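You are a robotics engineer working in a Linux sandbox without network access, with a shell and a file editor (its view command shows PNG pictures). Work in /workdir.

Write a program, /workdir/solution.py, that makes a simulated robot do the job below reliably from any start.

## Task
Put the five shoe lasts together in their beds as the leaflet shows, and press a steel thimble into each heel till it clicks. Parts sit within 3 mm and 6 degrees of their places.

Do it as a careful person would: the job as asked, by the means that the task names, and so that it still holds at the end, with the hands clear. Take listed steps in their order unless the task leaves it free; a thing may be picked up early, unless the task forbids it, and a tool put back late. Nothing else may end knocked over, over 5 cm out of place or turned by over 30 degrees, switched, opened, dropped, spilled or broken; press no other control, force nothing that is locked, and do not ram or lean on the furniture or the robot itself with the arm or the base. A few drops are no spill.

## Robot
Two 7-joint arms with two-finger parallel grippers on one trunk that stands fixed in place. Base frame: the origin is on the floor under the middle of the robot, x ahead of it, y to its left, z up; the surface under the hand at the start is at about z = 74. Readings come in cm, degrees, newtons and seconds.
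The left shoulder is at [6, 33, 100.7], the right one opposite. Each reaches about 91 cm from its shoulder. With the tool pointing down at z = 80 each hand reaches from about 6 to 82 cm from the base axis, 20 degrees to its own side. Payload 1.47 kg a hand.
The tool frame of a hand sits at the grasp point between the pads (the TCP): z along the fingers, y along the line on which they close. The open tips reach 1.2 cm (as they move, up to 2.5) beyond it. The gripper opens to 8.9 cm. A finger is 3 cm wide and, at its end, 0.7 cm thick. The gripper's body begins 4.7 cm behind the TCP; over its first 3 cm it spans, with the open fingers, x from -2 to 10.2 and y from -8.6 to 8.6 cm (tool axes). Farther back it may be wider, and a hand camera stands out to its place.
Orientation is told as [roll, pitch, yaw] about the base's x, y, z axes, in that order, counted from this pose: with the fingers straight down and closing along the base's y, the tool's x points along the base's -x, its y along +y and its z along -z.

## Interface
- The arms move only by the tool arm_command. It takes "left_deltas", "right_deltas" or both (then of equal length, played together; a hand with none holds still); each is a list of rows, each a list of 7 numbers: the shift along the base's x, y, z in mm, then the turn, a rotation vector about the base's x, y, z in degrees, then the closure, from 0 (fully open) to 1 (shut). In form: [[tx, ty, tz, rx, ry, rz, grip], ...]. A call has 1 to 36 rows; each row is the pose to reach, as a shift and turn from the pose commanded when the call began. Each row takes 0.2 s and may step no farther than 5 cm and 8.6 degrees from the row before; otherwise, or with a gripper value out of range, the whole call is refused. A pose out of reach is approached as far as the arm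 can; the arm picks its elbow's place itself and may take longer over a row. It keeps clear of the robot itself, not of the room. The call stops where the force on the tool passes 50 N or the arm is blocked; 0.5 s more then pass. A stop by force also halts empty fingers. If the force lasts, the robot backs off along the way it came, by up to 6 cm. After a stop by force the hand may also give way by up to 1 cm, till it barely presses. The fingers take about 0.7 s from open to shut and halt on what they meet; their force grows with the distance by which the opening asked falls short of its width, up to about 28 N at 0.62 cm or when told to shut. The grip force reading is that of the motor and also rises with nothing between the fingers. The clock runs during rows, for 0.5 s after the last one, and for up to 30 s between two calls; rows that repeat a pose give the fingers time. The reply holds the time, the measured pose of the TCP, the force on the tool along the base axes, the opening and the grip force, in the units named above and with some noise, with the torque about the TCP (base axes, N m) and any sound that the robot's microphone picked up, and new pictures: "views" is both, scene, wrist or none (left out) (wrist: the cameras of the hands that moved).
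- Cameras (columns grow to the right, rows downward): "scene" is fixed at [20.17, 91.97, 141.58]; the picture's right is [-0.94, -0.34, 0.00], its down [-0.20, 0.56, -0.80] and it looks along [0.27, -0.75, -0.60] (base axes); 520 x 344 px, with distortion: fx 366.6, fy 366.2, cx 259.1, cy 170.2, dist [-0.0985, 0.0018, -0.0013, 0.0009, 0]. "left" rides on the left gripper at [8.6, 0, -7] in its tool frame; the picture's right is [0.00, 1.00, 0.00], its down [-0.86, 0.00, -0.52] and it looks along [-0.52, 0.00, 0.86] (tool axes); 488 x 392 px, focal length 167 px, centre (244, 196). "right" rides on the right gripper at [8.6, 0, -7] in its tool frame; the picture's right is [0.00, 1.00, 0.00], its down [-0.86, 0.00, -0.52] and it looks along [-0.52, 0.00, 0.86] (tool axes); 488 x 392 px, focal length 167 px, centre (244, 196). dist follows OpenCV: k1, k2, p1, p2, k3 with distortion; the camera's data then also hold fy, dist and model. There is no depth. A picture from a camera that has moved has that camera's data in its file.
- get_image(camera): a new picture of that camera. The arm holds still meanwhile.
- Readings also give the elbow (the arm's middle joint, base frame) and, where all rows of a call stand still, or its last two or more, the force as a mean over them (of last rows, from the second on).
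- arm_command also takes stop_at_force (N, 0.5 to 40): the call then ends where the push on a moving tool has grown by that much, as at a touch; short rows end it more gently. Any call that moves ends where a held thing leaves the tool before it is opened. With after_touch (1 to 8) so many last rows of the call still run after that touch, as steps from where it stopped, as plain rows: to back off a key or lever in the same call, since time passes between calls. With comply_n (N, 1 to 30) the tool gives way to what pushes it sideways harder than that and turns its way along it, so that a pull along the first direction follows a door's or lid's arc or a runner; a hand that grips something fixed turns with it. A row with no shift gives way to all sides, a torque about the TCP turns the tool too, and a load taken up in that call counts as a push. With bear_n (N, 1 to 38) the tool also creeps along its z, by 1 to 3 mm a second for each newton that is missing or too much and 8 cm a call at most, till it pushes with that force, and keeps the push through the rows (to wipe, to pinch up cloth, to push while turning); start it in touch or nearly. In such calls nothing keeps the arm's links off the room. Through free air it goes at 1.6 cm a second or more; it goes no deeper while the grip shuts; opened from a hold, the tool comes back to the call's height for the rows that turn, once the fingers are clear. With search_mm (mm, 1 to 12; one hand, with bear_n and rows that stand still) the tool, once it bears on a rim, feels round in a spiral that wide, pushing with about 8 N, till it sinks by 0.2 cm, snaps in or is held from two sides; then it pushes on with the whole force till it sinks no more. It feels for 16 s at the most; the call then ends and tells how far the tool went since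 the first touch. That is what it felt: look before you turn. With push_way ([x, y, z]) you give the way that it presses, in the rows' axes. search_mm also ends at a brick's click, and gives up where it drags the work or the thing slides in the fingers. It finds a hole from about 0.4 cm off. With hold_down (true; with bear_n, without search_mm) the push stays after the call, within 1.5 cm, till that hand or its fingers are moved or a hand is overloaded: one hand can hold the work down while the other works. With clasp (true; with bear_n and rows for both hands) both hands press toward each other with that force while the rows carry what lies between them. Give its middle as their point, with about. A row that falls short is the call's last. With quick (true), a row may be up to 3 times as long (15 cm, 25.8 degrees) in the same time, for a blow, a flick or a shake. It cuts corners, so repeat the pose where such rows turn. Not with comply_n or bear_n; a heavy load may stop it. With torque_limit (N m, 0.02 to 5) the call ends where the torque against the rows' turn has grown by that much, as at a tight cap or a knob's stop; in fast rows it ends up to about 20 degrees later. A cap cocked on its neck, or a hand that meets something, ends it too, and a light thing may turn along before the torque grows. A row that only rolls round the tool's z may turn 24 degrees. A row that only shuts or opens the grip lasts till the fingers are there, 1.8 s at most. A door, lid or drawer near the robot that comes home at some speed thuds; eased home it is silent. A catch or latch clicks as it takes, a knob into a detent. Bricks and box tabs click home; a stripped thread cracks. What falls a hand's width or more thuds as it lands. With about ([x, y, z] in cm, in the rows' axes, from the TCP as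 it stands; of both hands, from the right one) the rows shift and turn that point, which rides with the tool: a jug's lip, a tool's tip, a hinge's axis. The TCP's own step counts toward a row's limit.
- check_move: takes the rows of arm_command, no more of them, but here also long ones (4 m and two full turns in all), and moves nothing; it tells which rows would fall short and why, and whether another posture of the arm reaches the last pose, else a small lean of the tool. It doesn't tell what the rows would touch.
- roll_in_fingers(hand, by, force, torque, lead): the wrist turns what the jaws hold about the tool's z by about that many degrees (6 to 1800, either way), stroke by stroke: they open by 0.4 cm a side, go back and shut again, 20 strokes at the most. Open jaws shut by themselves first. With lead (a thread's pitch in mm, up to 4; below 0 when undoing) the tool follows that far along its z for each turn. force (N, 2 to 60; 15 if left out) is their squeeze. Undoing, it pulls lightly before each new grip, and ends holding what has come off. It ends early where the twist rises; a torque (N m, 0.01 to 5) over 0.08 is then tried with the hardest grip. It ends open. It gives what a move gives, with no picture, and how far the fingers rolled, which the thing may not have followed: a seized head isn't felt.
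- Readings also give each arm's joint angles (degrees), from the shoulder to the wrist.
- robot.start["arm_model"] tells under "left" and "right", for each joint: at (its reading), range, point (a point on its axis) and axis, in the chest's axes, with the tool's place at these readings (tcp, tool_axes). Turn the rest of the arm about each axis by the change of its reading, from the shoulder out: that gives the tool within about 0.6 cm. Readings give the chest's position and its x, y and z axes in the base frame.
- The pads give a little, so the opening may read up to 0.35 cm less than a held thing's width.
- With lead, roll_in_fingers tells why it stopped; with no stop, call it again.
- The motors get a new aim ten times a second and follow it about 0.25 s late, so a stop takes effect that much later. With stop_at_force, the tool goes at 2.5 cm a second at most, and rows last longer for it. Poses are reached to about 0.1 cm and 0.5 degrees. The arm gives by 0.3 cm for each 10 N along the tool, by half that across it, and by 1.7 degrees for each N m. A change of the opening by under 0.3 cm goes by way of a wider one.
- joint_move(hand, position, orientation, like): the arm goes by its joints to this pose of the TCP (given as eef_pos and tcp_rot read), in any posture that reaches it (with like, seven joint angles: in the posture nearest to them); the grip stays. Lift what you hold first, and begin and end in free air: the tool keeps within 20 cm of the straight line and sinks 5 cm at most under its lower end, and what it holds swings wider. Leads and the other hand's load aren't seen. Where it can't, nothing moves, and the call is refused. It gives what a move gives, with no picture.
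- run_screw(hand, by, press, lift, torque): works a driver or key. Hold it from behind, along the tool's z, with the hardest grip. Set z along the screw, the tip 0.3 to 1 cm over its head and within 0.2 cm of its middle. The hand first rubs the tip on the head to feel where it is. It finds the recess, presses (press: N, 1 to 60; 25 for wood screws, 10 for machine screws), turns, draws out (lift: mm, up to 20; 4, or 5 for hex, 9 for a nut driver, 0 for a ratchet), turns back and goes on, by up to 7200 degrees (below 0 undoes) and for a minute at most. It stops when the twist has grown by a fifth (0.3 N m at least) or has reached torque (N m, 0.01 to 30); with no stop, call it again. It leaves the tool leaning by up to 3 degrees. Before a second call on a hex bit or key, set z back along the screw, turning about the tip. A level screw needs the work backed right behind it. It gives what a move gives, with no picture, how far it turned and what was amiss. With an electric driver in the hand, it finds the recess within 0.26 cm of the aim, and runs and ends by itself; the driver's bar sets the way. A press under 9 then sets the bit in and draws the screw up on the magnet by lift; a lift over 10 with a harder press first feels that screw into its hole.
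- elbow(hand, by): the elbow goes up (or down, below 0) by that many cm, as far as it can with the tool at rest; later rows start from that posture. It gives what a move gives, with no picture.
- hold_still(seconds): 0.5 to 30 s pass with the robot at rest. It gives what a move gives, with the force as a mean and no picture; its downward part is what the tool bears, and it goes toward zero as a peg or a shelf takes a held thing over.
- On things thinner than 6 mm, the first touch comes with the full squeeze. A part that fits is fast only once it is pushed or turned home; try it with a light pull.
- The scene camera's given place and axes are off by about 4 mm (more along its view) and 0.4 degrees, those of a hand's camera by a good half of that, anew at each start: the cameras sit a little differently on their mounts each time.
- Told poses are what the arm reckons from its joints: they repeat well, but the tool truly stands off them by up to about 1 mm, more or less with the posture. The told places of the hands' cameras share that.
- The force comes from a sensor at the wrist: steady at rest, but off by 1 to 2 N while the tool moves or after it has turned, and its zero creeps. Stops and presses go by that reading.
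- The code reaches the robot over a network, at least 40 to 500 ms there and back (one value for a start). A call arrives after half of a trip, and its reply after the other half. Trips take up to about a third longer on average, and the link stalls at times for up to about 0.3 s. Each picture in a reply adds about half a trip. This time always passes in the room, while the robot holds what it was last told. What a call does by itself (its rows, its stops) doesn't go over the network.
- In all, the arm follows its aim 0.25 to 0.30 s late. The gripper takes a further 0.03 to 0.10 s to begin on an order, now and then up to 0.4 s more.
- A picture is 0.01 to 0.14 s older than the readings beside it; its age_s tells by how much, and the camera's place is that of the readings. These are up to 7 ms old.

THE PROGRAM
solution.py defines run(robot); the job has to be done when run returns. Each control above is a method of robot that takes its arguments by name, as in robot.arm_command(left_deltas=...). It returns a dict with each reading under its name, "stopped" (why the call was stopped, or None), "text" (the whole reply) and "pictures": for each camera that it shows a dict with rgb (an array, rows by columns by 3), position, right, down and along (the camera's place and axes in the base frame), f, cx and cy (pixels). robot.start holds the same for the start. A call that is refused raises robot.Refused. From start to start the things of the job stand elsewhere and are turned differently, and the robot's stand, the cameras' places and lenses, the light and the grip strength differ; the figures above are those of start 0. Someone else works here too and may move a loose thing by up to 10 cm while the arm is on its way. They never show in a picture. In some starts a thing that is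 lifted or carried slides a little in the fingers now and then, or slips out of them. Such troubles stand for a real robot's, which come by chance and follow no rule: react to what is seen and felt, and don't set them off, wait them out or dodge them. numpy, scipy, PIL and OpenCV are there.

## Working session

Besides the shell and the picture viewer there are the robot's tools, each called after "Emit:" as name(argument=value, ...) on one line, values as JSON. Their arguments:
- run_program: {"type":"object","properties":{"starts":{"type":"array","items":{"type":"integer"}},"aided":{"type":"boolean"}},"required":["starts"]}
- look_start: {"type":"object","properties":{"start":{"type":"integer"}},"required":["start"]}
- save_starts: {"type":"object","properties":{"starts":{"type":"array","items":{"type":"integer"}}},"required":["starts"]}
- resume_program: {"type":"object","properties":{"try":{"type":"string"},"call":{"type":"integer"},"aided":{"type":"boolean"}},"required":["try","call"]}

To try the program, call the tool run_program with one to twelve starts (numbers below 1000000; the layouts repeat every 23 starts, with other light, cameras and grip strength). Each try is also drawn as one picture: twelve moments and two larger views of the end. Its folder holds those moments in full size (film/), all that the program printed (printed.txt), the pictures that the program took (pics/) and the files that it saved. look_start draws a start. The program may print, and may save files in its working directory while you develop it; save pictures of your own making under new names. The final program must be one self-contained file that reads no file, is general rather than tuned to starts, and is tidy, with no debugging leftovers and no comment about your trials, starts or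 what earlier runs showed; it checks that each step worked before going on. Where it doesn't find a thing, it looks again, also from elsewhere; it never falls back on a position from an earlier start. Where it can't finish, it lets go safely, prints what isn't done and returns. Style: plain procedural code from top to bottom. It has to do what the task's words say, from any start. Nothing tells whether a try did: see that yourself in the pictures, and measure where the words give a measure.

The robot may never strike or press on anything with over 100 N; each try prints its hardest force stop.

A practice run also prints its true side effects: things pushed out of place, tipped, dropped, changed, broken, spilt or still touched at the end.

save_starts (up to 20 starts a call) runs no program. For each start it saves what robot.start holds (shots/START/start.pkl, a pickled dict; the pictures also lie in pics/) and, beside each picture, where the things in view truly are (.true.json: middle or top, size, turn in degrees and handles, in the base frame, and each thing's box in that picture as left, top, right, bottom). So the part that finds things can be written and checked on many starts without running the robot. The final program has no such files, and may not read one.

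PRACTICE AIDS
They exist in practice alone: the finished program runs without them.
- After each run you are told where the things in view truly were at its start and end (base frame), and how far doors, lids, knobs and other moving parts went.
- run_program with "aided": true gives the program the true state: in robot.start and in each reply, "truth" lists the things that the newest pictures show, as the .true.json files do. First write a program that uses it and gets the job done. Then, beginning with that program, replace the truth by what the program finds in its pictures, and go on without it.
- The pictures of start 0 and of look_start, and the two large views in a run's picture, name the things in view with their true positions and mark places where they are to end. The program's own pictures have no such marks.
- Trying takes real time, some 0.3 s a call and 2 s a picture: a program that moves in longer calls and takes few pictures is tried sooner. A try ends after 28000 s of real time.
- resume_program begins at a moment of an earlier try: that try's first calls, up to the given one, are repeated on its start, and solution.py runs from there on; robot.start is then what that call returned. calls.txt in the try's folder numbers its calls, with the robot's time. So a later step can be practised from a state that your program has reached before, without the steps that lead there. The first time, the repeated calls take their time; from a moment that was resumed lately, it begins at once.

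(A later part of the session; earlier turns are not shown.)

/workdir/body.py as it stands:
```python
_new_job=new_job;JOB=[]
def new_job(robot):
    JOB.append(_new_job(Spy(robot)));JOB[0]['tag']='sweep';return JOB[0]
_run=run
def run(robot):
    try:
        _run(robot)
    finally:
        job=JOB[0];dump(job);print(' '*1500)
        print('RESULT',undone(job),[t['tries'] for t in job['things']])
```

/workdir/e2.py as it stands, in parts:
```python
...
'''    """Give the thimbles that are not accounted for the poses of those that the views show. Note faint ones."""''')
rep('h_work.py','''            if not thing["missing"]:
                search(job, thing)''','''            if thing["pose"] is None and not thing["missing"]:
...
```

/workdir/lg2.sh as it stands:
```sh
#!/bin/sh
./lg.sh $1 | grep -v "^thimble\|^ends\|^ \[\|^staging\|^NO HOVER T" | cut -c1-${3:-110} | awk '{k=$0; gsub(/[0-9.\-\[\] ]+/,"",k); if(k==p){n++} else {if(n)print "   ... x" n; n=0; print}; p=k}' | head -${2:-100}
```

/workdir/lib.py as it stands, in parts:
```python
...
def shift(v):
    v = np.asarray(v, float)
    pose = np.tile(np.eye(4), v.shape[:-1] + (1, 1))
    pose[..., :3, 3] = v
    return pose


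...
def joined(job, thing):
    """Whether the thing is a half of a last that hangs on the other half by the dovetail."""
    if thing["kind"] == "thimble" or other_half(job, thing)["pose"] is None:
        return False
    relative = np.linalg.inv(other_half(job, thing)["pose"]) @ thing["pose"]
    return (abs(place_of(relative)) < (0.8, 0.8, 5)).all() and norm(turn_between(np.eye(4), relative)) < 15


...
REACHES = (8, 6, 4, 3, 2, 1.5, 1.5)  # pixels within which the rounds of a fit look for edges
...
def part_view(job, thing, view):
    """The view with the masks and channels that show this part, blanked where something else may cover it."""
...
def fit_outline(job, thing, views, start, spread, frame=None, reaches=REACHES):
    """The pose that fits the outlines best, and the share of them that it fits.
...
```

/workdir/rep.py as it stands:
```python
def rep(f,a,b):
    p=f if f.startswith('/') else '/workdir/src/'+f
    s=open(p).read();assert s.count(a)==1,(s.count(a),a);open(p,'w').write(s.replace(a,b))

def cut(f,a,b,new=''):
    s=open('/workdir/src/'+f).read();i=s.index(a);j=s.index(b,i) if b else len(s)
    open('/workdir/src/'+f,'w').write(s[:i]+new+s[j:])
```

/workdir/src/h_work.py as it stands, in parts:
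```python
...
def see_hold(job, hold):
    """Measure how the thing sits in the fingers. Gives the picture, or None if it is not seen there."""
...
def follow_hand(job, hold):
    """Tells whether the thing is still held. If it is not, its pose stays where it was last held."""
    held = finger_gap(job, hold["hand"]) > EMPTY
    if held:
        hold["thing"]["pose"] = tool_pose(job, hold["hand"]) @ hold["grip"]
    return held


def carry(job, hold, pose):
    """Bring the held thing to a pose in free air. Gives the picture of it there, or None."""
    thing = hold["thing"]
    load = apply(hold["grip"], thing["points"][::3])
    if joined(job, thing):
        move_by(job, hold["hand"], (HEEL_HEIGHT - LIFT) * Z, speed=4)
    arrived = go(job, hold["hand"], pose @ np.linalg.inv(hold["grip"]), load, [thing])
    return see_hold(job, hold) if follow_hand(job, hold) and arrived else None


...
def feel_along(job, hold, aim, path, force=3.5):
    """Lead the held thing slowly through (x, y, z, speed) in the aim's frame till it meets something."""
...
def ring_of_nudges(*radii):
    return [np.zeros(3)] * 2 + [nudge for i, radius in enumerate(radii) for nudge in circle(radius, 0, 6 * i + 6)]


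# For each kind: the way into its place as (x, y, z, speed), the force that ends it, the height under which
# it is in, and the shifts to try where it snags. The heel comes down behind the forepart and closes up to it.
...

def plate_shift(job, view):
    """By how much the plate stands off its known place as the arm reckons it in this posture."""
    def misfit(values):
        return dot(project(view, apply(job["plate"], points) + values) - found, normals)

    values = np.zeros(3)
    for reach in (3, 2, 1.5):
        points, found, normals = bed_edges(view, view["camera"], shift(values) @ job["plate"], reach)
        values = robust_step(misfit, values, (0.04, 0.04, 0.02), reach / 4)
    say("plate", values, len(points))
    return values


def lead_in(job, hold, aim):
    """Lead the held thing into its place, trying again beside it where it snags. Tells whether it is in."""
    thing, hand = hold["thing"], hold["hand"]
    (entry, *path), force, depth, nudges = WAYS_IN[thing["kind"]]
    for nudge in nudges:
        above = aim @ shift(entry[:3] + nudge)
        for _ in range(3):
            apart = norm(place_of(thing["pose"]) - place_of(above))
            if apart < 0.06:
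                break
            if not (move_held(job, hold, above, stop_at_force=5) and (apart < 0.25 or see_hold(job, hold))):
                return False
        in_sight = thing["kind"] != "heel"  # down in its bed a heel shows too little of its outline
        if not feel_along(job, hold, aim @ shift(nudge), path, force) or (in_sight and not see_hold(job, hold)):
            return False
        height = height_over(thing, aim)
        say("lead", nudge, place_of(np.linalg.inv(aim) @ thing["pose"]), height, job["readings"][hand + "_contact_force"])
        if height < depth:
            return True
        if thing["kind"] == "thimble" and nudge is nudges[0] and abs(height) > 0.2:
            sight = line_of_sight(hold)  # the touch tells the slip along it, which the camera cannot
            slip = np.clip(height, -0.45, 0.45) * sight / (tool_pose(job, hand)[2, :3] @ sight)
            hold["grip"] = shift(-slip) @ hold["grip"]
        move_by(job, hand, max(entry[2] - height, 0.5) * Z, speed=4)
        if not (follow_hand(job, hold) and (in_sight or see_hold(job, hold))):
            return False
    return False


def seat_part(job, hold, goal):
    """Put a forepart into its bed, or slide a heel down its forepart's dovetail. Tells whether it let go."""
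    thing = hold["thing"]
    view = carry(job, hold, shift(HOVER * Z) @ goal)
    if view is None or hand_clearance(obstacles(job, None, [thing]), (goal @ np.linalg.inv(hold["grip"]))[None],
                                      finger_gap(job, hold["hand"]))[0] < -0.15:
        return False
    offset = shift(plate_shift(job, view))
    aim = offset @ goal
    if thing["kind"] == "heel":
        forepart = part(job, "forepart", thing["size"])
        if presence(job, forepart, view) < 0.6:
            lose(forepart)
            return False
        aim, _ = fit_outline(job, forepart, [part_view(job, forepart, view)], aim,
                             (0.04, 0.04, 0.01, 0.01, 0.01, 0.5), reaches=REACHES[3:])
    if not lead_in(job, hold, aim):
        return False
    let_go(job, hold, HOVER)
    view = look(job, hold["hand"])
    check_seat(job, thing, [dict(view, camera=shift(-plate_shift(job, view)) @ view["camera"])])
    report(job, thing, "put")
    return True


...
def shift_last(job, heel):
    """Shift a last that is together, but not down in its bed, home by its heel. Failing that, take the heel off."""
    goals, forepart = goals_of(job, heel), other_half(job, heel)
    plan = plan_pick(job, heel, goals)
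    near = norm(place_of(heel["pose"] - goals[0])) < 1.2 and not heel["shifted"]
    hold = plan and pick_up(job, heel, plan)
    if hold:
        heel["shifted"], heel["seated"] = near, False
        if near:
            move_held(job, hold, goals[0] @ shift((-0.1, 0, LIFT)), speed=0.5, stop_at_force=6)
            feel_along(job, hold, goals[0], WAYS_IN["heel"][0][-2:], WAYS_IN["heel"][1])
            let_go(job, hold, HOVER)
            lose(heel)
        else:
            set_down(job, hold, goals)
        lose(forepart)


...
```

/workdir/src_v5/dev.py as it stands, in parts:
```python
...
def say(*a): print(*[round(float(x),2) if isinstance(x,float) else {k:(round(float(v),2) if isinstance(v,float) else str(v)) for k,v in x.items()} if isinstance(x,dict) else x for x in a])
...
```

```bash
cd /workdir; cat > /tmp/p.py <<'E'
from rep import *
cut('h_work.py','# For each kind: the way into its place','def plate_shift','''# Each way in as points (x, y, z, speed), the force that ends it, the height under which the thing is in,
# and the shifts to try where it snags. The heel comes down behind the forepart and closes up to its dovetail.
WAYS_IN = {
    "forepart": (((-0.05, 0, 1.2, 0), (-0.05, 0, -0.25, 0.6)), 3.5, 0.33, ring_of_nudges(0.25)),
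    "dovetail": (((-0.3, 0, 6, 0), (-0.3, 0, 5.1, 0.7), (-0.1, 0, 4.5, 0.5), (-0.06, 0, 1, 1.4)),
                 5.5, 1.5, ring_of_nudges(0.17)),
    "heel": (((0, 0, 1, 0), (0, 0, -0.25, 0.7)), 5, 0.25, ring_of_nudges(0.15, 0.27)[1:10]),
    "thimble": (((0, 0, 0.6, 0), (0, 0, -0.4, 0.45), (0, 0, -1.1, 0.6)), 6.5, -0.7, ring_of_nudges(0.15, 0.3))}


''')
rep('h_work.py','''def lead_in(job, hold, aim):
    """Lead the held thing into its place, trying again beside it where it snags. Tells whether it is in."""
    thing, hand = hold["thing"], hold["hand"]
    (entry, *path), force, depth, nudges = WAYS_IN[thing["kind"]]
''','''def lead_in(job, hold, aim, way):
    """Lead the held thing along one of WAYS_IN, trying again beside it where it snags. Tells whether it is in."""
    thing, hand = hold["thing"], hold["hand"]
    (entry, *path), force, depth, nudges = WAYS_IN[way]
''')
rep('h_work.py','''(apart < 0.25 or see_hold(job, hold))):
                return False
        in_sight = thing["kind"] != "heel"  # down in its bed a heel shows too little of its outline
        if not feel_along(job, hold, aim @ shift(nudge), path, force) or (in_sight and not see_hold(job, hold)):
''','''(apart < 0.25 or check_hold(job, hold))):
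                return False
        if not (feel_along(job, hold, aim @ shift(nudge), path, force) and check_hold(job, hold)):
''')
rep('h_work.py','''        if not (follow_hand(job, hold) and (in_sight or see_hold(job, hold))):
''','''        if not (check_hold if way == "dovetail" else follow_hand)(job, hold):
''')
rep('h_work.py','''say("lead", nudge,''','''say("lead", way, nudge,''')
rep('h_work.py','''def carry(job''','''def check_hold(job, hold):
    """Tells whether the thing is still held, and measures how. A heel on its forepart shows too little for that."""
    return follow_hand(job, hold) and (joined(job, hold["thing"]) or see_hold(job, hold) is not None)


def carry(job''')
rep('h_work.py','''    offset = shift(plate_shift(job, view))
    aim = offset @ goal
''','''    aim = shift(plate_shift(job, view)) @ goal
''')
rep('h_work.py','''        aim, _ = fit_outline(job, forepart, [part_view(job, forepart, view)], aim,
                             (0.04, 0.04, 0.01, 0.01, 0.01, 0.5), reaches=REACHES[3:])
    if not lead_in(job, hold, aim):
''','''        dovetail, _ = fit_outline(job, forepart, [part_view(job, forepart, view)], aim,
                                  (0.04, 0.04, 0.01, 0.01, 0.01, 0.5), reaches=REACHES[3:])
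        if not lead_in(job, hold, dovetail, "dovetail"):
            return False
    if not lead_in(job, hold, aim, thing["kind"]):
''')
rep('h_work.py','''lead_in(job, hold, aim):
        aim = thing''','''lead_in(job, hold, aim, "thimble"):
        aim = thing''')
rep('h_work.py','''            feel_along(job, hold, goals[0], WAYS_IN["heel"][0][-2:], WAYS_IN["heel"][1])
''','''            lead_in(job, hold, goals[0], "heel")
''')
E
PYTHONPATH=. python3 /tmp/p.py; sed -i 's/\^lead \\\[0. 0. 0.\\\]/^lead [a-z]* \\[0. 0. 0.\\]/' lg.sh; cat lg.sh; cp body_main.py body.py; sh mk.sh; python3 -c "import solution"
```

```text
#!/bin/sh
# short log
for d in "$@"; do echo "== $d"; grep -v "shot.* \(held\|hover\|put\) \|^hold\|^plate\|^gap\|^check\|the force on the tool changed\|heard snap\|^hole\|^seat\|^press 8\|^ *$\|^lead [a-z]* \[0. 0. 0.\]\|^thimble -\|^thimble 0.0\|REFUSED" runs/$d/printed.txt | sed "s/{'cost': //; s/'hand': //; s/'opening': //; s/'width': //; s/'square': 'True', //; s/'direct': 'True'}//" | cut -c1-150; done
```

Emit:
run_program(starts=[6,8,12,15,22,24])

```text
start 6: the program ran to its end; ended at 737 s after 458 calls; force stops 0; side effects: none; picture: runs/028_start6/film.png
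truly, at the start (base frame, cm): yellow last forepart middle [58.9, 24.0, 76.7], turned -88.0 degrees; yellow last heel middle [52.8, -33.0, 76.8], turned -30.0 degrees; green last forepart middle [46.1, 22.3, 76.7], turned -30.0 degrees; green last heel middle [75.0, -40.0, 76.8], turned -150.0 degrees; orange last forepart middle [67.5, 39.4, 76.7], turned 177.0 degrees; orange last heel middle [47.3, -46.5, 76.8], turned 168.0 degrees; blue last forepart middle [72.9, 22.2, 76.7], turned 62.0 degrees; blue last heel middle [63.5, -33.8, 76.8], turned 57.0 degrees; red last forepart middle [48.8, 38.9, 76.7], turned 66.0 degrees; red last heel middle [65.3, -45.5, 76.8], turned -60.0 degrees; steel thimble middle [53.6, 17.6, 75.4], turned -139.0 degrees; steel thimble middle [52.3, 5.8, 75.4], turned 164.0 degrees; steel thimble middle [43.1, -22.4, 75.4], turned 48.0 degrees; steel thimble middle [44.3, 10.0, 75.4], turned -146.0 degrees; thimble block middle [47.5, -7.0, 74.8], turned -90.0 degrees
truly, at the end (base frame, cm): yellow last forepart middle [66.0, 7.8, 77.9], turned -90.0 degrees; yellow last heel middle [59.2, 7.9, 78.0], turned -90.0 degrees; green last forepart middle [66.4, 0.4, 77.9], turned -90.0 degrees; green last heel middle [59.2, 0.5, 78.0], turned -90.0 degrees; orange last forepart middle [66.8, -7.0, 77.9], turned -90.0 degrees; orange last heel middle [59.4, -6.8, 78.0], turned -90.0 degrees; blue last forepart middle [67.3, -14.4, 77.9], turned -90.0 degrees; blue last heel middle [59.6, -14.2, 78.0], turned -90.0 degrees; red last forepart middle [67.7, -21.8, 77.9], turned -91.0 degrees; red last heel middle [59.6, -21.6, 78.0], turned -91.0 degrees; steel thimble middle [58.9, 7.8, 79.7], turned -133.0 degrees; steel thimble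 middle [58.7, -6.9, 79.7], turned -12.0 degrees; steel thimble middle [58.7, 0.4, 79.7], turned 145.0 degrees; steel thimble middle [58.8, -14.3, 79.7], turned -173.0 degrees; cream jar middle [49.5, 49.5, 75.5], turned -90.0 degrees
snap
press 8 [0.08 0.   0.37] [-2.0, -0.6, 8.0]
seat orange forepart 3 1.0 [ 0.08  0.04 -0.01] [-0.32 -0.02 -0.55]
seat blue forepart 3 0.93 [ 0.14 -0.03  0.06] [ 0.08  1.03 -0.1 ]
seat red forepart 3 1.0 [0.06 0.03 0.06] [ 0.55  0.78 -0.77]
seat orange heel 3 0.93 [-0.02  0.1   0.02] [-0.42  0.95  0.45]
seat blue heel 3 0.9 [0.11 0.06 0.07] [-0.89 -0.36 -0.63]
seat red heel 3 0.92 [-0.03  0.14  0.05] [ 0.03 -0.46 -1.09]
seat yellow forepart 3 0.98 [ 0.19  0.03 -0.05] [-0.47 -0.02  0.3 ]
seat green forepart 3 0.95 [ 0.21 -0.01 -0.08] [ 0.01  0.33 -0.44]
seat orange forepart 3 0.95 [ 0.1   0.06 -0.05] [ 0.35 -0.39 -0.23]
seat yellow heel 3 0.9 [ 0.12 -0.03 -0.  ] [-0.93  0.56  0.39]
seat green heel 3 0.89 [ 0.04 -0.    0.05] [-0.21  0.41 -0.33]
seat orange heel 3 0.88 [0.03 0.1  0.07] [-0.06 -0.04 -0.81]
All five lasts are together, with their thimbles.
{'joint_move': (77, 182), 'arm_command': (243, 483), 'get_image': (138, 133)}
                                                                                                                                                                                                                                                                                                                                                                                                                                                                                                                                                                                                                                                                                                                                                                                                                                                                                                                                                                                                                                                                                                                                                                                                                                                                      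                                                                                                                                                                                                                                                                                      
RESULT [] [1, 1, 1, 3, 2, 1, 1, 1, 1, 1, 1, 1, 1, 1, 1]

start 8: the program ran to its end; ended at 964 s after 672 calls; force stops 0; side effects: none; picture: runs/028_start8/film.png
truly, at the start (base frame, cm): yellow last forepart middle [61.3, 36.2, 76.7], turned 92.0 degrees; yellow last heel middle [69.3, -20.3, 76.8], turned -102.0 degrees; green last forepart middle [64.8, 54.7, 76.7], turned 5.0 degrees; green last heel middle [61.2, -31.0, 76.8], turned 48.0 degrees; orange last forepart middle [48.7, 52.0, 76.7], turned -63.0 degrees; orange last heel middle [71.4, -29.3, 76.8], turned 53.0 degrees; blue last forepart middle [78.9, 44.0, 76.7], turned -76.0 degrees; blue last heel middle [56.7, -19.6, 76.8], turned -115.0 degrees; red last forepart middle [47.7, 37.5, 76.7], turned -106.0 degrees; red last heel middle [46.4, -19.1, 76.8], turned 149.0 degrees; steel thimble middle [47.3, 23.8, 75.4], turned -16.0 degrees; steel thimble middle [50.6, 30.6, 75.4], turned -45.0 degrees; steel thimble middle [75.0, 22.3, 75.4], turned 148.0 degrees; steel thimble middle [43.0, 23.8, 75.4], turned -37.0 degrees; steel thimble middle [50.7, -10.2, 75.4], turned -30.0 degrees; thimble block middle [47.5, 8.0, 74.8], turned -90.0 degrees
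truly, at the end (base frame, cm): yellow last forepart middle [65.9, 22.8, 77.9], turned -90.0 degrees; yellow last heel middle [59.2, 22.9, 78.0], turned -90.0 degrees; green last forepart middle [66.4, 15.4, 77.9], turned -90.0 degrees; green last heel middle [59.4, 15.5, 78.0], turned -90.0 degrees; orange last forepart middle [66.8, 8.0, 77.9], turned -90.0 degrees; orange last heel middle [59.4, 8.1, 78.0], turned -90.0 degrees; blue last forepart middle [67.3, 0.6, 77.9], turned -90.0 degrees; blue last heel middle [59.5, 0.7, 78.0], turned -90.0 degrees; red last forepart middle [46.2, 33.9, 76.7], turned -90.0 degrees; red last heel middle [46.4, -19.1, 76.8], turned 149.0 degrees; steel thimble middle [58.8, 15.4, 79.7], turned -16.0 degrees; steel thimble middle [58.8, 22.8, 79.7], turned -61.0 degrees; steel thimble middle [58.7, 8.0, 79.7], turned 33.0 degrees; steel thimble middle [50.7, -10.2, 75.4], turned -30.0 degrees
 0.97 [ 0.14  0.03 -0.1 ] [-0.34 -0.37 -0.22]
seat blue forepart 3 0.98 [ 0.1  -0.04 -0.  ] [-0.08  0.18  0.31]
seat orange heel 3 0.9 [-0.    0.01 -0.05] [-0.42  0.78  0.73]
seat blue heel 3 0.93 [-0.03 -0.03 -0.03] [-0.64  0.37 -0.32]
seat yellow forepart 3 0.98 [ 0.14 -0.02 -0.03] [-0.6   0.01  0.09]
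seat green forepart 3 0.9 [ 0.21  0.01 -0.11] [-0.23 -0.48 -0.28]
seat orange forepart 3 0.96 [ 0.19  0.   -0.12] [ 0.02  0.02 -0.18]
seat yellow heel 3 0.86 [ 0.05  0.03 -0.11] [-0.79  1.11  1.35]
seat green heel 3 0.92 [ 0.13  0.01 -0.08] [ 0.52  0.12 -0.12]
seat orange heel 3 0.74 [ 0.06 -0.01 -0.07] [ 0.03 -0.25  0.13]
Not done: the red forepart is not in its bed; the red heel is not in its bed; no thimble has clicked into the red heel
{'joint_move': (103, 191), 'arm_command': (358, 669), 'get_image': (211, 185)}
                                                                                                                                                                                                                                                                                                                                                                                                                                                                                                                                                                                                                                                                                                                                                                                                                                                                                                                                                                                                                                                                                                                                                                                                                                                                                                                                                                                                                                                                                                                                                            
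RESULT ['the red forepart is not in its bed', 'the red heel is not in its bed', 'no thimble has clicked into the red heel'] [2, 1, 2, 1, 16, 2, 1, 1, 1, 0, 1, 1, 1, 0, 1]

start 12: the program ran to its end; ended at 1223 s after 776 calls; force stops 0; side effects: none; picture: runs/028_start12/film.png
truly, at the start (base frame, cm): yellow last forepart middle [63.7, 42.8, 76.7], turned 29.0 degrees; yellow last heel middle [59.4, -25.4, 76.8], turned -34.0 degrees; green last forepart middle [46.3, 30.3, 76.7], turned 104.0 degrees; green last heel middle [77.2, 2.0, 76.8], turned -81.0 degrees; orange last forepart middle [51.9, 49.4, 76.7], turned 97.0 degrees; orange last heel middle [49.4, -32.6, 76.8], turned 14.0 degrees; blue last forepart middle [70.9, 27.2, 76.7], turned -97.0 degrees; blue last heel middle [48.7, -19.2, 76.8], turned 170.0 degrees; red last forepart middle [48.7, 39.5, 76.7], turned -98.0 degrees; red last heel middle [71.0, -26.4, 76.8], turned 100.0 degrees; steel thimble middle [75.2, 19.4, 75.4], turned 70.0 degrees; steel thimble middle [45.7, 23.7, 75.4], turned 148.0 degrees; steel thimble middle [59.1, 30.5, 75.4], turned 114.0 degrees; steel thimble middle [50.2, 22.6, 75.4], turned 7.0 degrees; steel thimble middle [79.6, -9.1, 75.4], turned -152.0 degrees; thimble block middle [47.5, 3.0, 74.8], turned -90.0 degrees
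truly, at the end (base frame, cm): yellow last forepart middle [65.9, 17.8, 77.9], turned -90.0 degrees; yellow last heel middle [59.1, 17.9, 78.0], turned -90.0 degrees; green last forepart middle [66.3, 10.4, 77.9], turned -90.0 degrees; green last heel middle [59.2, 10.4, 78.0], turned -90.0 degrees; orange last forepart middle [66.8, 3.0, 77.9], turned -90.0 degrees; orange last heel middle [59.3, 3.0, 78.0], turned -89.0 degrees; blue last forepart middle [67.4, -4.3, 77.9], turned -90.0 degrees; blue last heel middle [59.6, -4.2, 78.0], turned -90.0 degrees; red last forepart middle [67.9, -11.8, 77.9], turned -90.0 degrees; red last heel middle [59.8, -11.7, 78.0], turned -90.0 degrees
truly, parts that move: pink box inner wall turns from 90 (shut) to 0 (open) degrees: 0 at the start, 0 to 0 on the way, 0 at the end; pink box left front ear turns from 90 (shut) to 0 (open) degrees: 0 at the start, 0 to 0 on the way, 0 at the end
 8 [0.07 0.06 0.48] [-2.3, -0.8, 7.8]
seat orange forepart 3 0.92 [ 0.08  0.   -0.08] [-0.34 -0.14  0.18]
seat blue forepart 3 0.98 [ 0.2   0.04 -0.02] [-0.11  0.14 -0.01]
seat red forepart 3 0.98 [ 0.18 -0.02  0.  ] [-0.24 -0.61  0.33]
seat orange heel 3 0.91 [-0.04 -0.09  0.01] [-0.68  0.28  0.64]
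seat blue heel 3 0.92 [0.13 0.07 0.01] [ 0.1  -0.06 -0.07]
seat red heel 3 0.97 [ 0.16 -0.02  0.05] [-0.31 -0.02  0.19]
seat yellow forepart 3 0.99 [ 0.13  0.01 -0.06] [-0.34 -0.38  0.18]
seat green forepart 3 0.92 [ 0.14 -0.   -0.11] [-0.18 -0.68 -0.72]
seat orange forepart 3 0.92 [ 0.12  0.   -0.08] [-0.34  0.    0.34]
seat yellow heel 3 0.86 [ 0.02 -0.01 -0.03] [-0.07  0.27  0.3 ]
seat green heel 3 0.8 [-0.02 -0.04 -0.04] [-0.14  0.16  0.17]
seat orange heel 3 0.89 [-0.03 -0.06 -0.02] [-0.27  0.26  0.39]
All five lasts are together, with their thimbles.
{'joint_move': (131, 345), 'arm_command': (384, 681), 'get_image': (261, 236)}
                                                                                                                                                                                                                                                                                                                                                                                                                                                                                                                                                                                                                                                                                                                                                                                                                                                                                                                                                                                                                                                                                                                                                                                                                                                                                                                                                                                                                                                                                                                                                            
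RESULT [] [1, 1, 1, 1, 2, 1, 1, 1, 1, 1, 3, 1, 5, 1, 1]

start 15: the program ran to its end; ended at 659 s after 408 calls; force stops 0; side effects: none; picture: runs/028_start15/film.png
truly, at the start (base frame, cm): yellow last forepart middle [64.1, 35.1, 76.7], turned 38.0 degrees; yellow last heel middle [45.8, -21.1, 76.8], turned -9.0 degrees; green last forepart middle [49.5, 31.3, 76.7], turned 133.0 degrees; green last heel middle [77.5, -34.1, 76.8], turned -73.0 degrees; orange last forepart middle [56.8, 53.5, 76.7], turned 41.0 degrees; orange last heel middle [58.7, -29.7, 76.8], turned 95.0 degrees; blue last forepart middle [75.9, 47.9, 76.7], turned 91.0 degrees; blue last heel middle [57.6, -17.4, 76.8], turned -61.0 degrees; red last forepart middle [46.4, 42.4, 76.7], turned 99.0 degrees; red last heel middle [71.4, -25.2, 76.8], turned 154.0 degrees; steel thimble middle [47.6, -8.5, 75.4], turned -54.0 degrees; steel thimble middle [48.7, -13.7, 75.4], turned -123.0 degrees; steel thimble middle [77.4, 16.1, 75.4], turned 99.0 degrees; steel thimble middle [77.2, -0.2, 75.4], turned -148.0 degrees; steel thimble middle [52.4, 10.4, 75.4], turned 156.0 degrees; thimble block middle [47.5, 8.0, 74.8], turned -90.0 degrees
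truly, at the end (base frame, cm): yellow last forepart middle [65.9, 22.8, 77.9], turned -89.0 degrees; yellow last heel middle [59.1, 22.8, 78.0], turned -89.0 degrees; green last forepart middle [66.4, 15.4, 77.9], turned -90.0 degrees; green last heel middle [59.2, 15.5, 78.0], turned -90.0 degrees; orange last forepart middle [66.9, 8.0, 77.9], turned -90.0 degrees; orange last heel middle [59.5, 8.1, 78.0], turned -90.0 degrees; blue last forepart middle [67.2, 0.6, 77.9], turned -90.0 degrees; blue last heel middle [59.5, 0.7, 78.0], turned -90.0 degrees; red last forepart middle [67.7, -6.8, 77.9], turned -90.0 degrees; red last heel middle [59.6, -6.7, 78.0], turned -90.0 degrees; steel thimble middle [58.8, 22.7, 79.7], turned 3.0 degrees; steel thimble middle [58.8, 8.0, 79.7], turned -148.0 degrees; steel thimble middle [58.7, 15.4, 79.7], turned 15.0 degrees
ap
press 8 [ 0.07 -0.04  0.37] [-2.2, 1.2, 7.7]
seat orange forepart 3 0.98 [ 0.23  0.04 -0.06] [-0.51 -0.38 -0.15]
seat blue forepart 3 0.99 [0.09 0.05 0.  ] [-0.1   0.21 -0.17]
seat red forepart 3 0.97 [0.02 0.06 0.09] [-0.49 -0.89 -0.11]
seat orange heel 3 0.9 [ 0.12  0.06 -0.03] [-0.25  0.62  0.68]
seat blue heel 3 0.95 [-0.02  0.07 -0.02] [-0.53  0.3  -0.13]
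seat red heel 3 0.95 [-0.02  0.07  0.03] [-0.32 -0.22 -0.09]
seat yellow forepart 3 1.0 [ 0.11 -0.01 -0.02] [-0.07 -0.47 -0.22]
seat green forepart 3 0.87 [ 0.16 -0.   -0.01] [ 0.11  0.2  -0.07]
seat orange forepart 3 0.98 [ 0.2   0.02 -0.02] [ 0.06 -0.25  0.19]
seat yellow heel 3 0.9 [ 0.02 -0.05 -0.05] [-0.59  0.48  1.32]
seat green heel 3 0.94 [ 0.03  0.02 -0.03] [-0.42 -0.02 -0.54]
seat orange heel 3 0.9 [0.15 0.05 0.03] [-0.14  0.08 -0.2 ]
All five lasts are together, with their thimbles.
{'joint_move': (67, 159), 'arm_command': (218, 430), 'get_image': (123, 121)}
                                                                                                                                                                                                                                                                                                                                                                                                                                                                                                                                                                                                                                                                                                                                                                                                                                                                                                                                                                                                                                                                                                                                                                                                                                                                                                                                                                                                                                                                                                                                                            
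RESULT [] [1, 1, 1, 1, 1, 1, 1, 1, 1, 1, 1, 1, 1, 1, 1]

start 22: the program ran to its end; ended at 675 s after 449 calls; force stops 0; side effects: none; picture: runs/028_start22/film.png
truly, at the start (base frame, cm): yellow last forepart middle [65.0, 33.2, 76.7], turned 176.0 degrees; yellow last heel middle [63.5, -25.3, 76.8], turned -88.0 degrees; green last forepart middle [50.1, 22.3, 76.7], turned -78.0 degrees; green last heel middle [50.6, -35.1, 76.8], turned 87.0 degrees; orange last forepart middle [44.3, 43.5, 76.7], turned -99.0 degrees; orange last heel middle [71.7, -0.8, 76.8], turned -136.0 degrees; blue last forepart middle [78.9, 24.7, 76.7], turned -176.0 degrees; blue last heel middle [43.6, -24.9, 76.8], turned -46.0 degrees; red last forepart middle [43.1, 31.8, 76.7], turned -101.0 degrees; red last heel middle [67.3, -34.2, 76.8], turned 170.0 degrees; steel thimble middle [45.3, 15.9, 75.4], turned 31.0 degrees; steel thimble middle [69.4, -9.2, 75.4], turned 134.0 degrees; steel thimble middle [37.1, 7.3, 75.4], turned -176.0 degrees; steel thimble middle [38.5, 14.4, 75.4], turned -67.0 degrees; steel thimble middle [54.8, -29.3, 75.4], turned -80.0 degrees; thimble block middle [42.5, -2.0, 74.8], turned -90.0 degrees
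truly, at the end (base frame, cm): yellow last forepart middle [60.9, 12.9, 77.9], turned -90.0 degrees; yellow last heel middle [54.0, 13.0, 78.0], turned -90.0 degrees; green last forepart middle [61.4, 5.5, 77.9], turned -89.0 degrees; green last heel middle [54.2, 5.5, 78.0], turned -89.0 degrees; orange last forepart middle [61.8, -1.9, 77.9], turned -90.0 degrees; orange last heel middle [54.4, -1.9, 78.0], turned -90.0 degrees; blue last forepart middle [62.3, -9.3, 77.9], turned -90.0 degrees; blue last heel middle [54.6, -9.2, 78.0], turned -90.0 degrees; red last forepart middle [62.8, -16.7, 77.9], turned -90.0 degrees; red last heel middle [54.7, -16.6, 78.0], turned -90.0 degrees; steel thimble middle [53.7, 12.9, 79.7], turned -155.0 degrees; steel thimble middle [53.8, -9.3, 79.7], turned 136.0 degrees; steel thimble middle [53.8, -2.0, 79.7], turned 156.0 degrees; steel thimble middle [53.7, 5.4, 79.7], turned -77.0 degrees; steel thimble middle [53.8, -16.7, 79.7], turned 144.0 degrees
432] heard snap
press 8 [0.1  0.   0.41] [-2.6, -1.1, 8.6]
seat orange forepart 3 1.0 [ 0.1   0.06 -0.03] [-0.14 -0.12 -0.37]
seat blue forepart 3 0.95 [0.16 0.01 0.05] [0.38 0.87 0.32]
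seat red forepart 3 0.96 [0.13 0.07 0.02] [-0.06  1.03 -0.1 ]
seat orange heel 3 0.88 [0.03 0.01 0.06] [-0.11  0.7   0.51]
seat blue heel 3 0.9 [0.07 0.05 0.04] [-0.75 -0.31 -0.52]
seat red heel 3 0.85 [0.05 0.12 0.02] [ 0.48 -0.78 -0.24]
seat yellow forepart 3 0.98 [ 0.1   0.09 -0.11] [-0.26 -0.13 -0.4 ]
seat green forepart 3 0.93 [ 0.18  0.06 -0.12] [ 0.23 -0.    0.14]
seat orange forepart 3 0.9 [ 0.07  0.03 -0.08] [ 0.77 -0.87  0.14]
seat yellow heel 3 0.89 [-0.06  0.1  -0.02] [-0.88  0.25 -0.1 ]
seat green heel 3 0.93 [ 0.05 -0.05  0.02] [0.15 0.32 0.55]
seat orange heel 3 0.81 [ 0.06 -0.01  0.  ] [-0.1   0.15 -0.22]
All five lasts are together, with their thimbles.
{'joint_move': (74, 166), 'arm_command': (238, 450), 'get_image': (137, 128)}
                                                                                                                                                                                                                                                                                                                                                                                                                                                                                                                                                                                                                                                                                                                                                                                                                                                                                                                                                                                                                                                                                                                                                                                                                                                                                                                                                                                                                                                                                                                                                            
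RESULT [] [1, 2, 1, 2, 2, 1, 1, 1, 1, 1, 1, 1, 1, 1, 1]

start 24: the program ran to its end; ended at 696 s after 474 calls; force stops 0; side effects: none; picture: runs/028_start24/film.png
truly, at the start (base frame, cm): yellow last forepart middle [81.2, 30.9, 76.7], turned 11.0 degrees; yellow last heel middle [57.1, -37.5, 76.8], turned 174.0 degrees; green last forepart middle [46.1, 12.2, 76.7], turned -147.0 degrees; green last heel middle [64.9, -37.6, 76.8], turned -105.0 degrees; orange last forepart middle [61.7, 32.2, 76.7], turned -4.0 degrees; orange last heel middle [79.1, -21.1, 76.8], turned -44.0 degrees; blue last forepart middle [74.3, 16.5, 76.7], turned 30.0 degrees; blue last heel middle [45.1, -25.5, 76.8], turned -103.0 degrees; red last forepart middle [51.0, 26.7, 76.7], turned -95.0 degrees; red last heel middle [74.5, -33.5, 76.8], turned -33.0 degrees; steel thimble middle [50.5, -11.9, 75.4], turned 31.0 degrees; steel thimble middle [45.4, 20.1, 75.4], turned 58.0 degrees; steel thimble middle [41.6, 21.7, 75.4], turned 19.0 degrees; steel thimble middle [45.8, -32.9, 75.4], turned -152.0 degrees; steel thimble middle [50.2, -48.5, 75.4], turned 15.0 degrees; thimble block middle [47.5, -7.0, 74.8], turned -90.0 degrees
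truly, at the end (base frame, cm): yellow last forepart middle [65.9, 7.9, 77.9], turned -90.0 degrees; yellow last heel middle [59.2, 8.0, 78.0], turned -90.0 degrees; green last forepart middle [66.4, 0.5, 77.9], turned -90.0 degrees; green last heel middle [59.3, 0.6, 78.0], turned -90.0 degrees; orange last forepart middle [66.9, -6.9, 77.9], turned -90.0 degrees; orange last heel middle [59.4, -6.8, 78.0], turned -90.0 degrees; blue last forepart middle [67.3, -14.4, 77.9], turned -90.0 degrees; blue last heel middle [59.6, -14.3, 78.0], turned -89.0 degrees; red last forepart middle [67.9, -21.8, 77.9], turned -90.0 degrees; red last heel middle [59.8, -21.6, 78.0], turned -90.0 degrees; steel thimble middle [58.8, -6.9, 79.7], turned -165.0 degrees; steel thimble middle [58.8, 0.5, 79.7], turned 141.0 degrees; steel thimble middle [58.8, 7.9, 79.7], turned 10.0 degrees; steel thimble middle [58.8, -14.5, 79.7], turned 67.0 degrees; cream jar middle [49.5, 49.5, 75.5], turned -90.0 degrees
ess 8 [0.16 0.   0.41] [-2.4, -0.6, 8.1]
seat orange forepart 3 0.99 [ 0.2   0.15 -0.16] [-0.05 -0.54 -0.99]
seat blue forepart 3 0.93 [ 0.17 -0.03 -0.03] [0.12 0.61 0.72]
seat red forepart 3 0.96 [ 0.22  0.02 -0.01] [-0.45  0.75 -0.28]
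seat orange heel 3 0.86 [ 0.06  0.16 -0.05] [-0.53  0.68  0.29]
seat blue heel 3 0.84 [ 0.07 -0.07 -0.04] [-0.82 -0.22  0.82]
seat red heel 3 0.84 [ 0.12  0.07 -0.06] [ 0.8  -0.53 -0.79]
seat yellow forepart 3 0.97 [ 0.12  0.08 -0.  ] [-0.44 -0.07  0.26]
seat green forepart 3 0.88 [ 0.23  0.1  -0.1 ] [-0.37  0.32  0.31]
seat orange forepart 3 0.92 [ 0.18  0.11 -0.13] [-0.14  0.04 -0.33]
seat yellow heel 3 0.87 [0.07 0.06 0.02] [-0.43  0.01 -0.27]
seat green heel 3 0.95 [ 0.09  0.06 -0.  ] [-0.28  0.24  0.1 ]
seat orange heel 3 0.89 [ 0.07  0.15 -0.02] [ 0.12 -0.1  -0.59]
All five lasts are together, with their thimbles.
{'joint_move': (87, 175), 'arm_command': (249, 485), 'get_image': (138, 127)}
                                                                                                                                                                                                                                                                                                                                                                                                                                                                                                                                                                                                                                                                                                                                                                                                                                                                                                                                                                                                                                                                                                                                                                                                                                                                                                                                                                                                                                                                                                                                                            
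RESULT [] [2, 1, 1, 2, 2, 1, 1, 1, 1, 1, 1, 1, 1, 1, 1]
```

```bash
cd /workdir; ./lg.sh 028_start8 | grep -v "^thimble" | head -70; ./lg2.sh 028_start12 90
```

```text
== 028_start8
plan orange forepart 0.0, 'left', 8.5, 5.3,  [ 0. -0. -1.] [0.9  0.45 0.  ]
NEIGHBOUR ['green forepart']
plan orange forepart 0.0, 'left', 8.5, 5.3,  [ 0. -0. -1.] [0.89 0.46 0.  ]
plan green forepart 4.24, 'left', 8.36, 5.16,  [ 0.01  0.   -1.  ] [-0.1  1.  -0. ]
plan yellow forepart 35.0, 'left', 8.22, 5.02, 'direct': 'False'} [-0.  0. -1.] [ 1.    0.04 -0.  ]
staging 15.38 (array([55.63, 47.43, 74.  ]), array([-0., -0., -1.]))
   [123] shot 46 staged yellow forepart [59.33 47.38 76.7 ] tilt 0.0
plan yellow forepart 3.93, 'left', 8.22, 5.02,  [-0. -0. -1.] [ 1. -0.  0.]
plan red forepart 23.0, 'left', 7.94, 4.74,  [-0. -0. -1.] [ 0.96 -0.27  0.  ]
staging 23.03 (array([41.56, 33.93, 74.  ]), array([-0., -0., -1.]))
   [161] shot 58 staged red forepart [46.18 33.96 76.7 ] tilt 0.0
plan red forepart 23.0, 'left', 7.94, 4.74,  [ 0. -0. -1.] [1. 0. 0.]
staging 23.02 (array([41.56, 33.93, 74.  ]), array([-0., -0., -1.]))
   [177] shot 63 staged red forepart [46.07 33.86 76.7 ] tilt 0.0
plan red forepart 23.0, 'left', 7.94, 4.74,  [-0. -0. -1.] [ 1. -0.  0.]
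staging 23.02 (array([41.56, 33.93, 74.  ]), array([-0., -0., -1.]))
   [193] shot 68 staged red forepart [46.12 34.   76.7 ] tilt 0.0
plan red forepart 23.0, 'left', 7.94, 4.74,  [ 0. -0. -1.] [1. 0. 0.]
staging 23.02 (array([41.56, 33.93, 74.  ]), array([-0., -0., -1.]))
   [209] shot 73 staged red forepart [46.09 33.93 76.7 ] tilt 0.0
plan red forepart 23.0, 'left', 7.94, 4.74,  [ 0. -0. -1.] [1. 0. 0.]
staging 23.02 (array([41.56, 33.93, 74.  ]), array([-0., -0., -1.]))
   [225] shot 78 staged red forepart [46.16 33.93 76.7 ] tilt 0.0
plan red forepart 23.0, 'left', 7.94, 4.74,  [-0. -0. -1.] [ 1.   -0.01  0.  ]
staging 23.02 (array([41.56, 33.93, 74.  ]), array([-0., -0., -1.]))
   [241] shot 83 staged red forepart [46.2  33.91 76.7 ] tilt 0.0
plan red forepart 23.0, 'left', 7.94, 4.74,  [-0. -0. -1.] [ 1.   -0.01  0.  ]
staging 23.02 (array([41.56, 33.93, 74.  ]), array([-0., -0., -1.]))
   [257] shot 88 staged red forepart [46.16 33.87 76.7 ] tilt 0.0
plan red forepart 23.0, 'left', 7.94, 4.74,  [-0. -0. -1.] [ 1.   -0.01  0.  ]
staging 23.03 (array([41.56, 33.93, 74.  ]), array([-0., -0., -1.]))
   [273] shot 93 staged red forepart [46.07 33.91 76.7 ] tilt 0.0
plan red forepart 23.0, 'left', 7.94, 4.74,  [-0. -0. -1.] [ 1. -0.  0.]
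staging 23.02 (array([41.56, 33.93, 74.  ]), array([-0., -0., -1.]))
   [289] shot 98 staged red forepart [46.16 33.9  76.7 ] tilt 0.0
plan red forepart 23.0, 'left', 7.94, 4.74,  [-0. -0. -1.] [ 1.   -0.01  0.  ]
staging 23.02 (array([41.56, 33.93, 74.  ]), array([-0., -0., -1.]))
   [305] shot 103 staged red forepart [46.11 33.91 76.7 ] tilt 0.0
plan red forepart 23.0, 'left', 7.94, 4.74,  [ 0. -0. -1.] [ 1.    0.01 -0.  ]
staging 23.03 (array([41.56, 33.93, 74.  ]), array([-0., -0., -1.]))
   [321] shot 108 staged red forepart [46.16 33.9  76.7 ] tilt 0.0
plan red forepart 23.0, 'left', 7.94, 4.74,  [ 0. -0. -1.] [ 1.    0.01 -0.  ]
staging 23.03 (array([41.56, 33.93, 74.  ]), array([-0., -0., -1.]))
   [337] shot 113 staged red forepart [46.1  33.94 76.7 ] tilt 0.0
plan red forepart 23.0, 'left', 7.94, 4.74,  [-0. -0. -1.] [ 1. -0.  0.]
staging 23.03 (array([41.56, 33.93, 74.  ]), array([-0., -0., -1.]))
   [353] shot 118 staged red forepart [46.13 33.86 76.7 ] tilt 0.0
plan red forepart 23.0, 'left', 7.94, 4.74,  [-0. -0. -1.] [ 1.   -0.01  0.  ]
staging 23.02 (array([41.56, 33.93, 74.  ]), array([-0., -0., -1.]))
   [369] shot 123 staged red forepart [46.16 33.87 76.7 ] tilt 0.0
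plan red forepart 23.0, 'left', 7.94, 4.74,  [-0. -0. -1.] [ 1. -0.  0.]
staging 23.03 (array([41.56, 33.93, 74.  ]), array([-0., -0., -1.]))
   [385] shot 128 staged red forepart [46.12 33.91 76.7 ] tilt 0.0
plan red forepart 23.0, 'left', 7.94, 4.74,  [-0. -0. -1.] [ 1. -0.  0.]
staging 23.03 (array([41.56, 33.93, 74.  ]), array([-0., -0., -1.]))
   [401] shot 133 staged red forepart [46.1  33.91 76.71] tilt 0.0
plan blue forepart 5.0, 'left', 8.64, 5.44,  [ 0.17  0.03 -0.98] [0.96 0.23 0.17]
plan orange heel 0.67, 'right', 7.55, 4.35,  [-0. -0. -1.] [-0.8  0.6  0. ]
plan green heel 4.17, 'right', 7.43, 4.23,  [-0.13  0.12 -0.98] [ 0.74 -0.65 -0.17]
plan yellow heel 35.0, 'right', 7.32, 4.12, 'direct': 'False'} [ 0.  0. -1.] [ 0.98 -0.22  0.  ]
staging 5.65 (array([47.55, -8.15, 74.  ]), array([-0., -0., -1.]))
   [488] shot 158 staged yellow heel [44.87 -9.5  76.8 ] tilt 0.0
plan yellow heel 4.76, 'left', 7.32, 4.12,  [ 0.15  0.09 -0.98] [0.85 0.5  0.17]
plan blue heel 4.07, 'right', 7.67, 4.47,  [ 0.  0. -1.] [ 0.9  -0.43  0.  ]
plan thimble 2.91, 'left', 4.8, 1.6,  [-0.09  0.15 -0.98] [ 0.49 -0.85 -0.17]
plan thimble 1.47, 'left', 3.6, 1.6,  [ 0.  0. -1.] [1. 0. 0.]
plan thimble 0.0, 'left', 4.8, 1.6,  [ 0.  0. -1.] [-0. -1.  0.]
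plan thimble 1.39, 'left', 4.8, 1.6,  [ 0.17  0.   -0.98] [0.98 0.   0.17]
Not done: the red forepart is not in its bed; the red heel is not in its bed; no thimble has clicked into the red heel
== 028_start12
plan orange forepart 7.06, 'left', 7.3, 5.3,  [-0.34 -0.04 -0.94] [ 0.93  0.12 -0.34]
plan green forepart 12.2, 'left', 8.36, 5.16,  [-0.17 -0.05 -0.98] [ 0.95  0.24 -0.17]
plan yellow forepart 3.09, 'left', 8.22, 5.02,  [-0. -0. -1.] [-0.49  0.87 -0.  ]
plan red forepart 35.0, 'left', 8.78, 5.58, 'direct': 'False'} [ 0.  0. -1.] [ 0.99 -0.15 -0.  ]
   [134] shot 49 staged red forepart [45.93 35.57 76.71] tilt 0.0
plan red forepart 12.5, 'left', 8.78, 5.58,  [ 0.35  0.35 -0.87] [-0.61 -0.61 -0.5 ]
plan blue forepart 8.58, 'left', 8.64, 5.44,  [ 0.17 -0.02 -0.98] [ 0.98 -0.13  0.17]
plan orange heel 0.25, 'right', 7.55, 4.35,  [ 0.  0. -1.] [-0.24  0.97 -0.  ]
plan green heel 19.62, 'right', 7.43, 4.23,  [ 0.49  0.08 -0.87] [0.86 0.13 0.5 ]
plan yellow heel 8.9, 'right', 7.32, 4.12,  [ 0.19  0.28 -0.94] [0.52 0.78 0.34]
plan red heel 9.4, 'right', 7.78, 4.58,  [-0.  0. -1.] [ 0.98  0.18 -0.  ]
plan blue heel 4.11, 'right', 7.67, 4.47,  [ 0.03  0.17 -0.98] [-0.17 -0.97 -0.17]
plan thimble 0.0, 'left', 4.8, 1.6,  [ 0.  0. -1.] [ 0.71 -0.71  0.  ]
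   ... x2
PICK FAILED None None
plan thimble 1.39, 'left', 4.8, 1.6,  [ 0.17  0.   -0.98] [0.98 0.   0.17]
  [397] stop: [[70.73, 13.91, 85.07]] (left hand): the held thing left the tool; the commanded pose is now the
LOST thimble [70.74 13.95 85.06]
plan thimble 5.56, 'right', 4.8, 1.6,  [ 0.3   0.17 -0.94] [0.81 0.47 0.34]
plan thimble 33.65, 'left', 4.8, 1.6, 'square': 'False', 'direct': 'False'} [ 0.29 -0.54 -0.79] [-0.37  0.7  -
   [452] shot 143 staged thimble [ 52.78 -25.26  75.4 ] tilt 0.0
plan thimble 0.0, 'right', 4.8, 1.6,  [ 0.  0. -1.] [-0.5  -0.87  0.  ]
plan thimble 123.81, 'left', 4.0, 2.8, 'square': 'False', 'direct': 'False'} [ 0.54  0.46 -0.7 ] [0.46 0.54 0.
plan thimble 33.41, 'right', 4.8, 1.6, 'square': 'False', 'direct': 'False'} [ 0.64  0.31 -0.71] [0.64 0.31 0.
ROUTE 1.0 [46.58 20.36 79.53] [ 54.14 -28.08  84.59]
  [550] heard thud
LOST thimble [ 54.15 -28.15 100.61]
  [551] stop: [[54.13, -28.11, 100.53]] (right hand): the held thing left the tool; the commanded pose is now 
plan thimble 35.58, 'right', 4.8, 1.6, 'square': 'False', 'direct': 'False'} [ 0.21  0.45 -0.87] [-0.37 -0.78 
   [736] shot 250 staged thimble [ 58.74 -29.63  75.4 ] tilt 0.0
plan thimble 0.0, 'right', 4.8, 1.6,  [ 0.  0. -1.] [ 0.5  -0.87  0.  ]
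All five lasts are together, with their thimbles.
{'joint_move': (131, 345), 'arm_command': (384, 681), 'get_image': (261, 236)}
RESULT [] [1, 1, 1, 1, 2, 1, 1, 1, 1, 1, 3, 1, 5, 1, 1]
```

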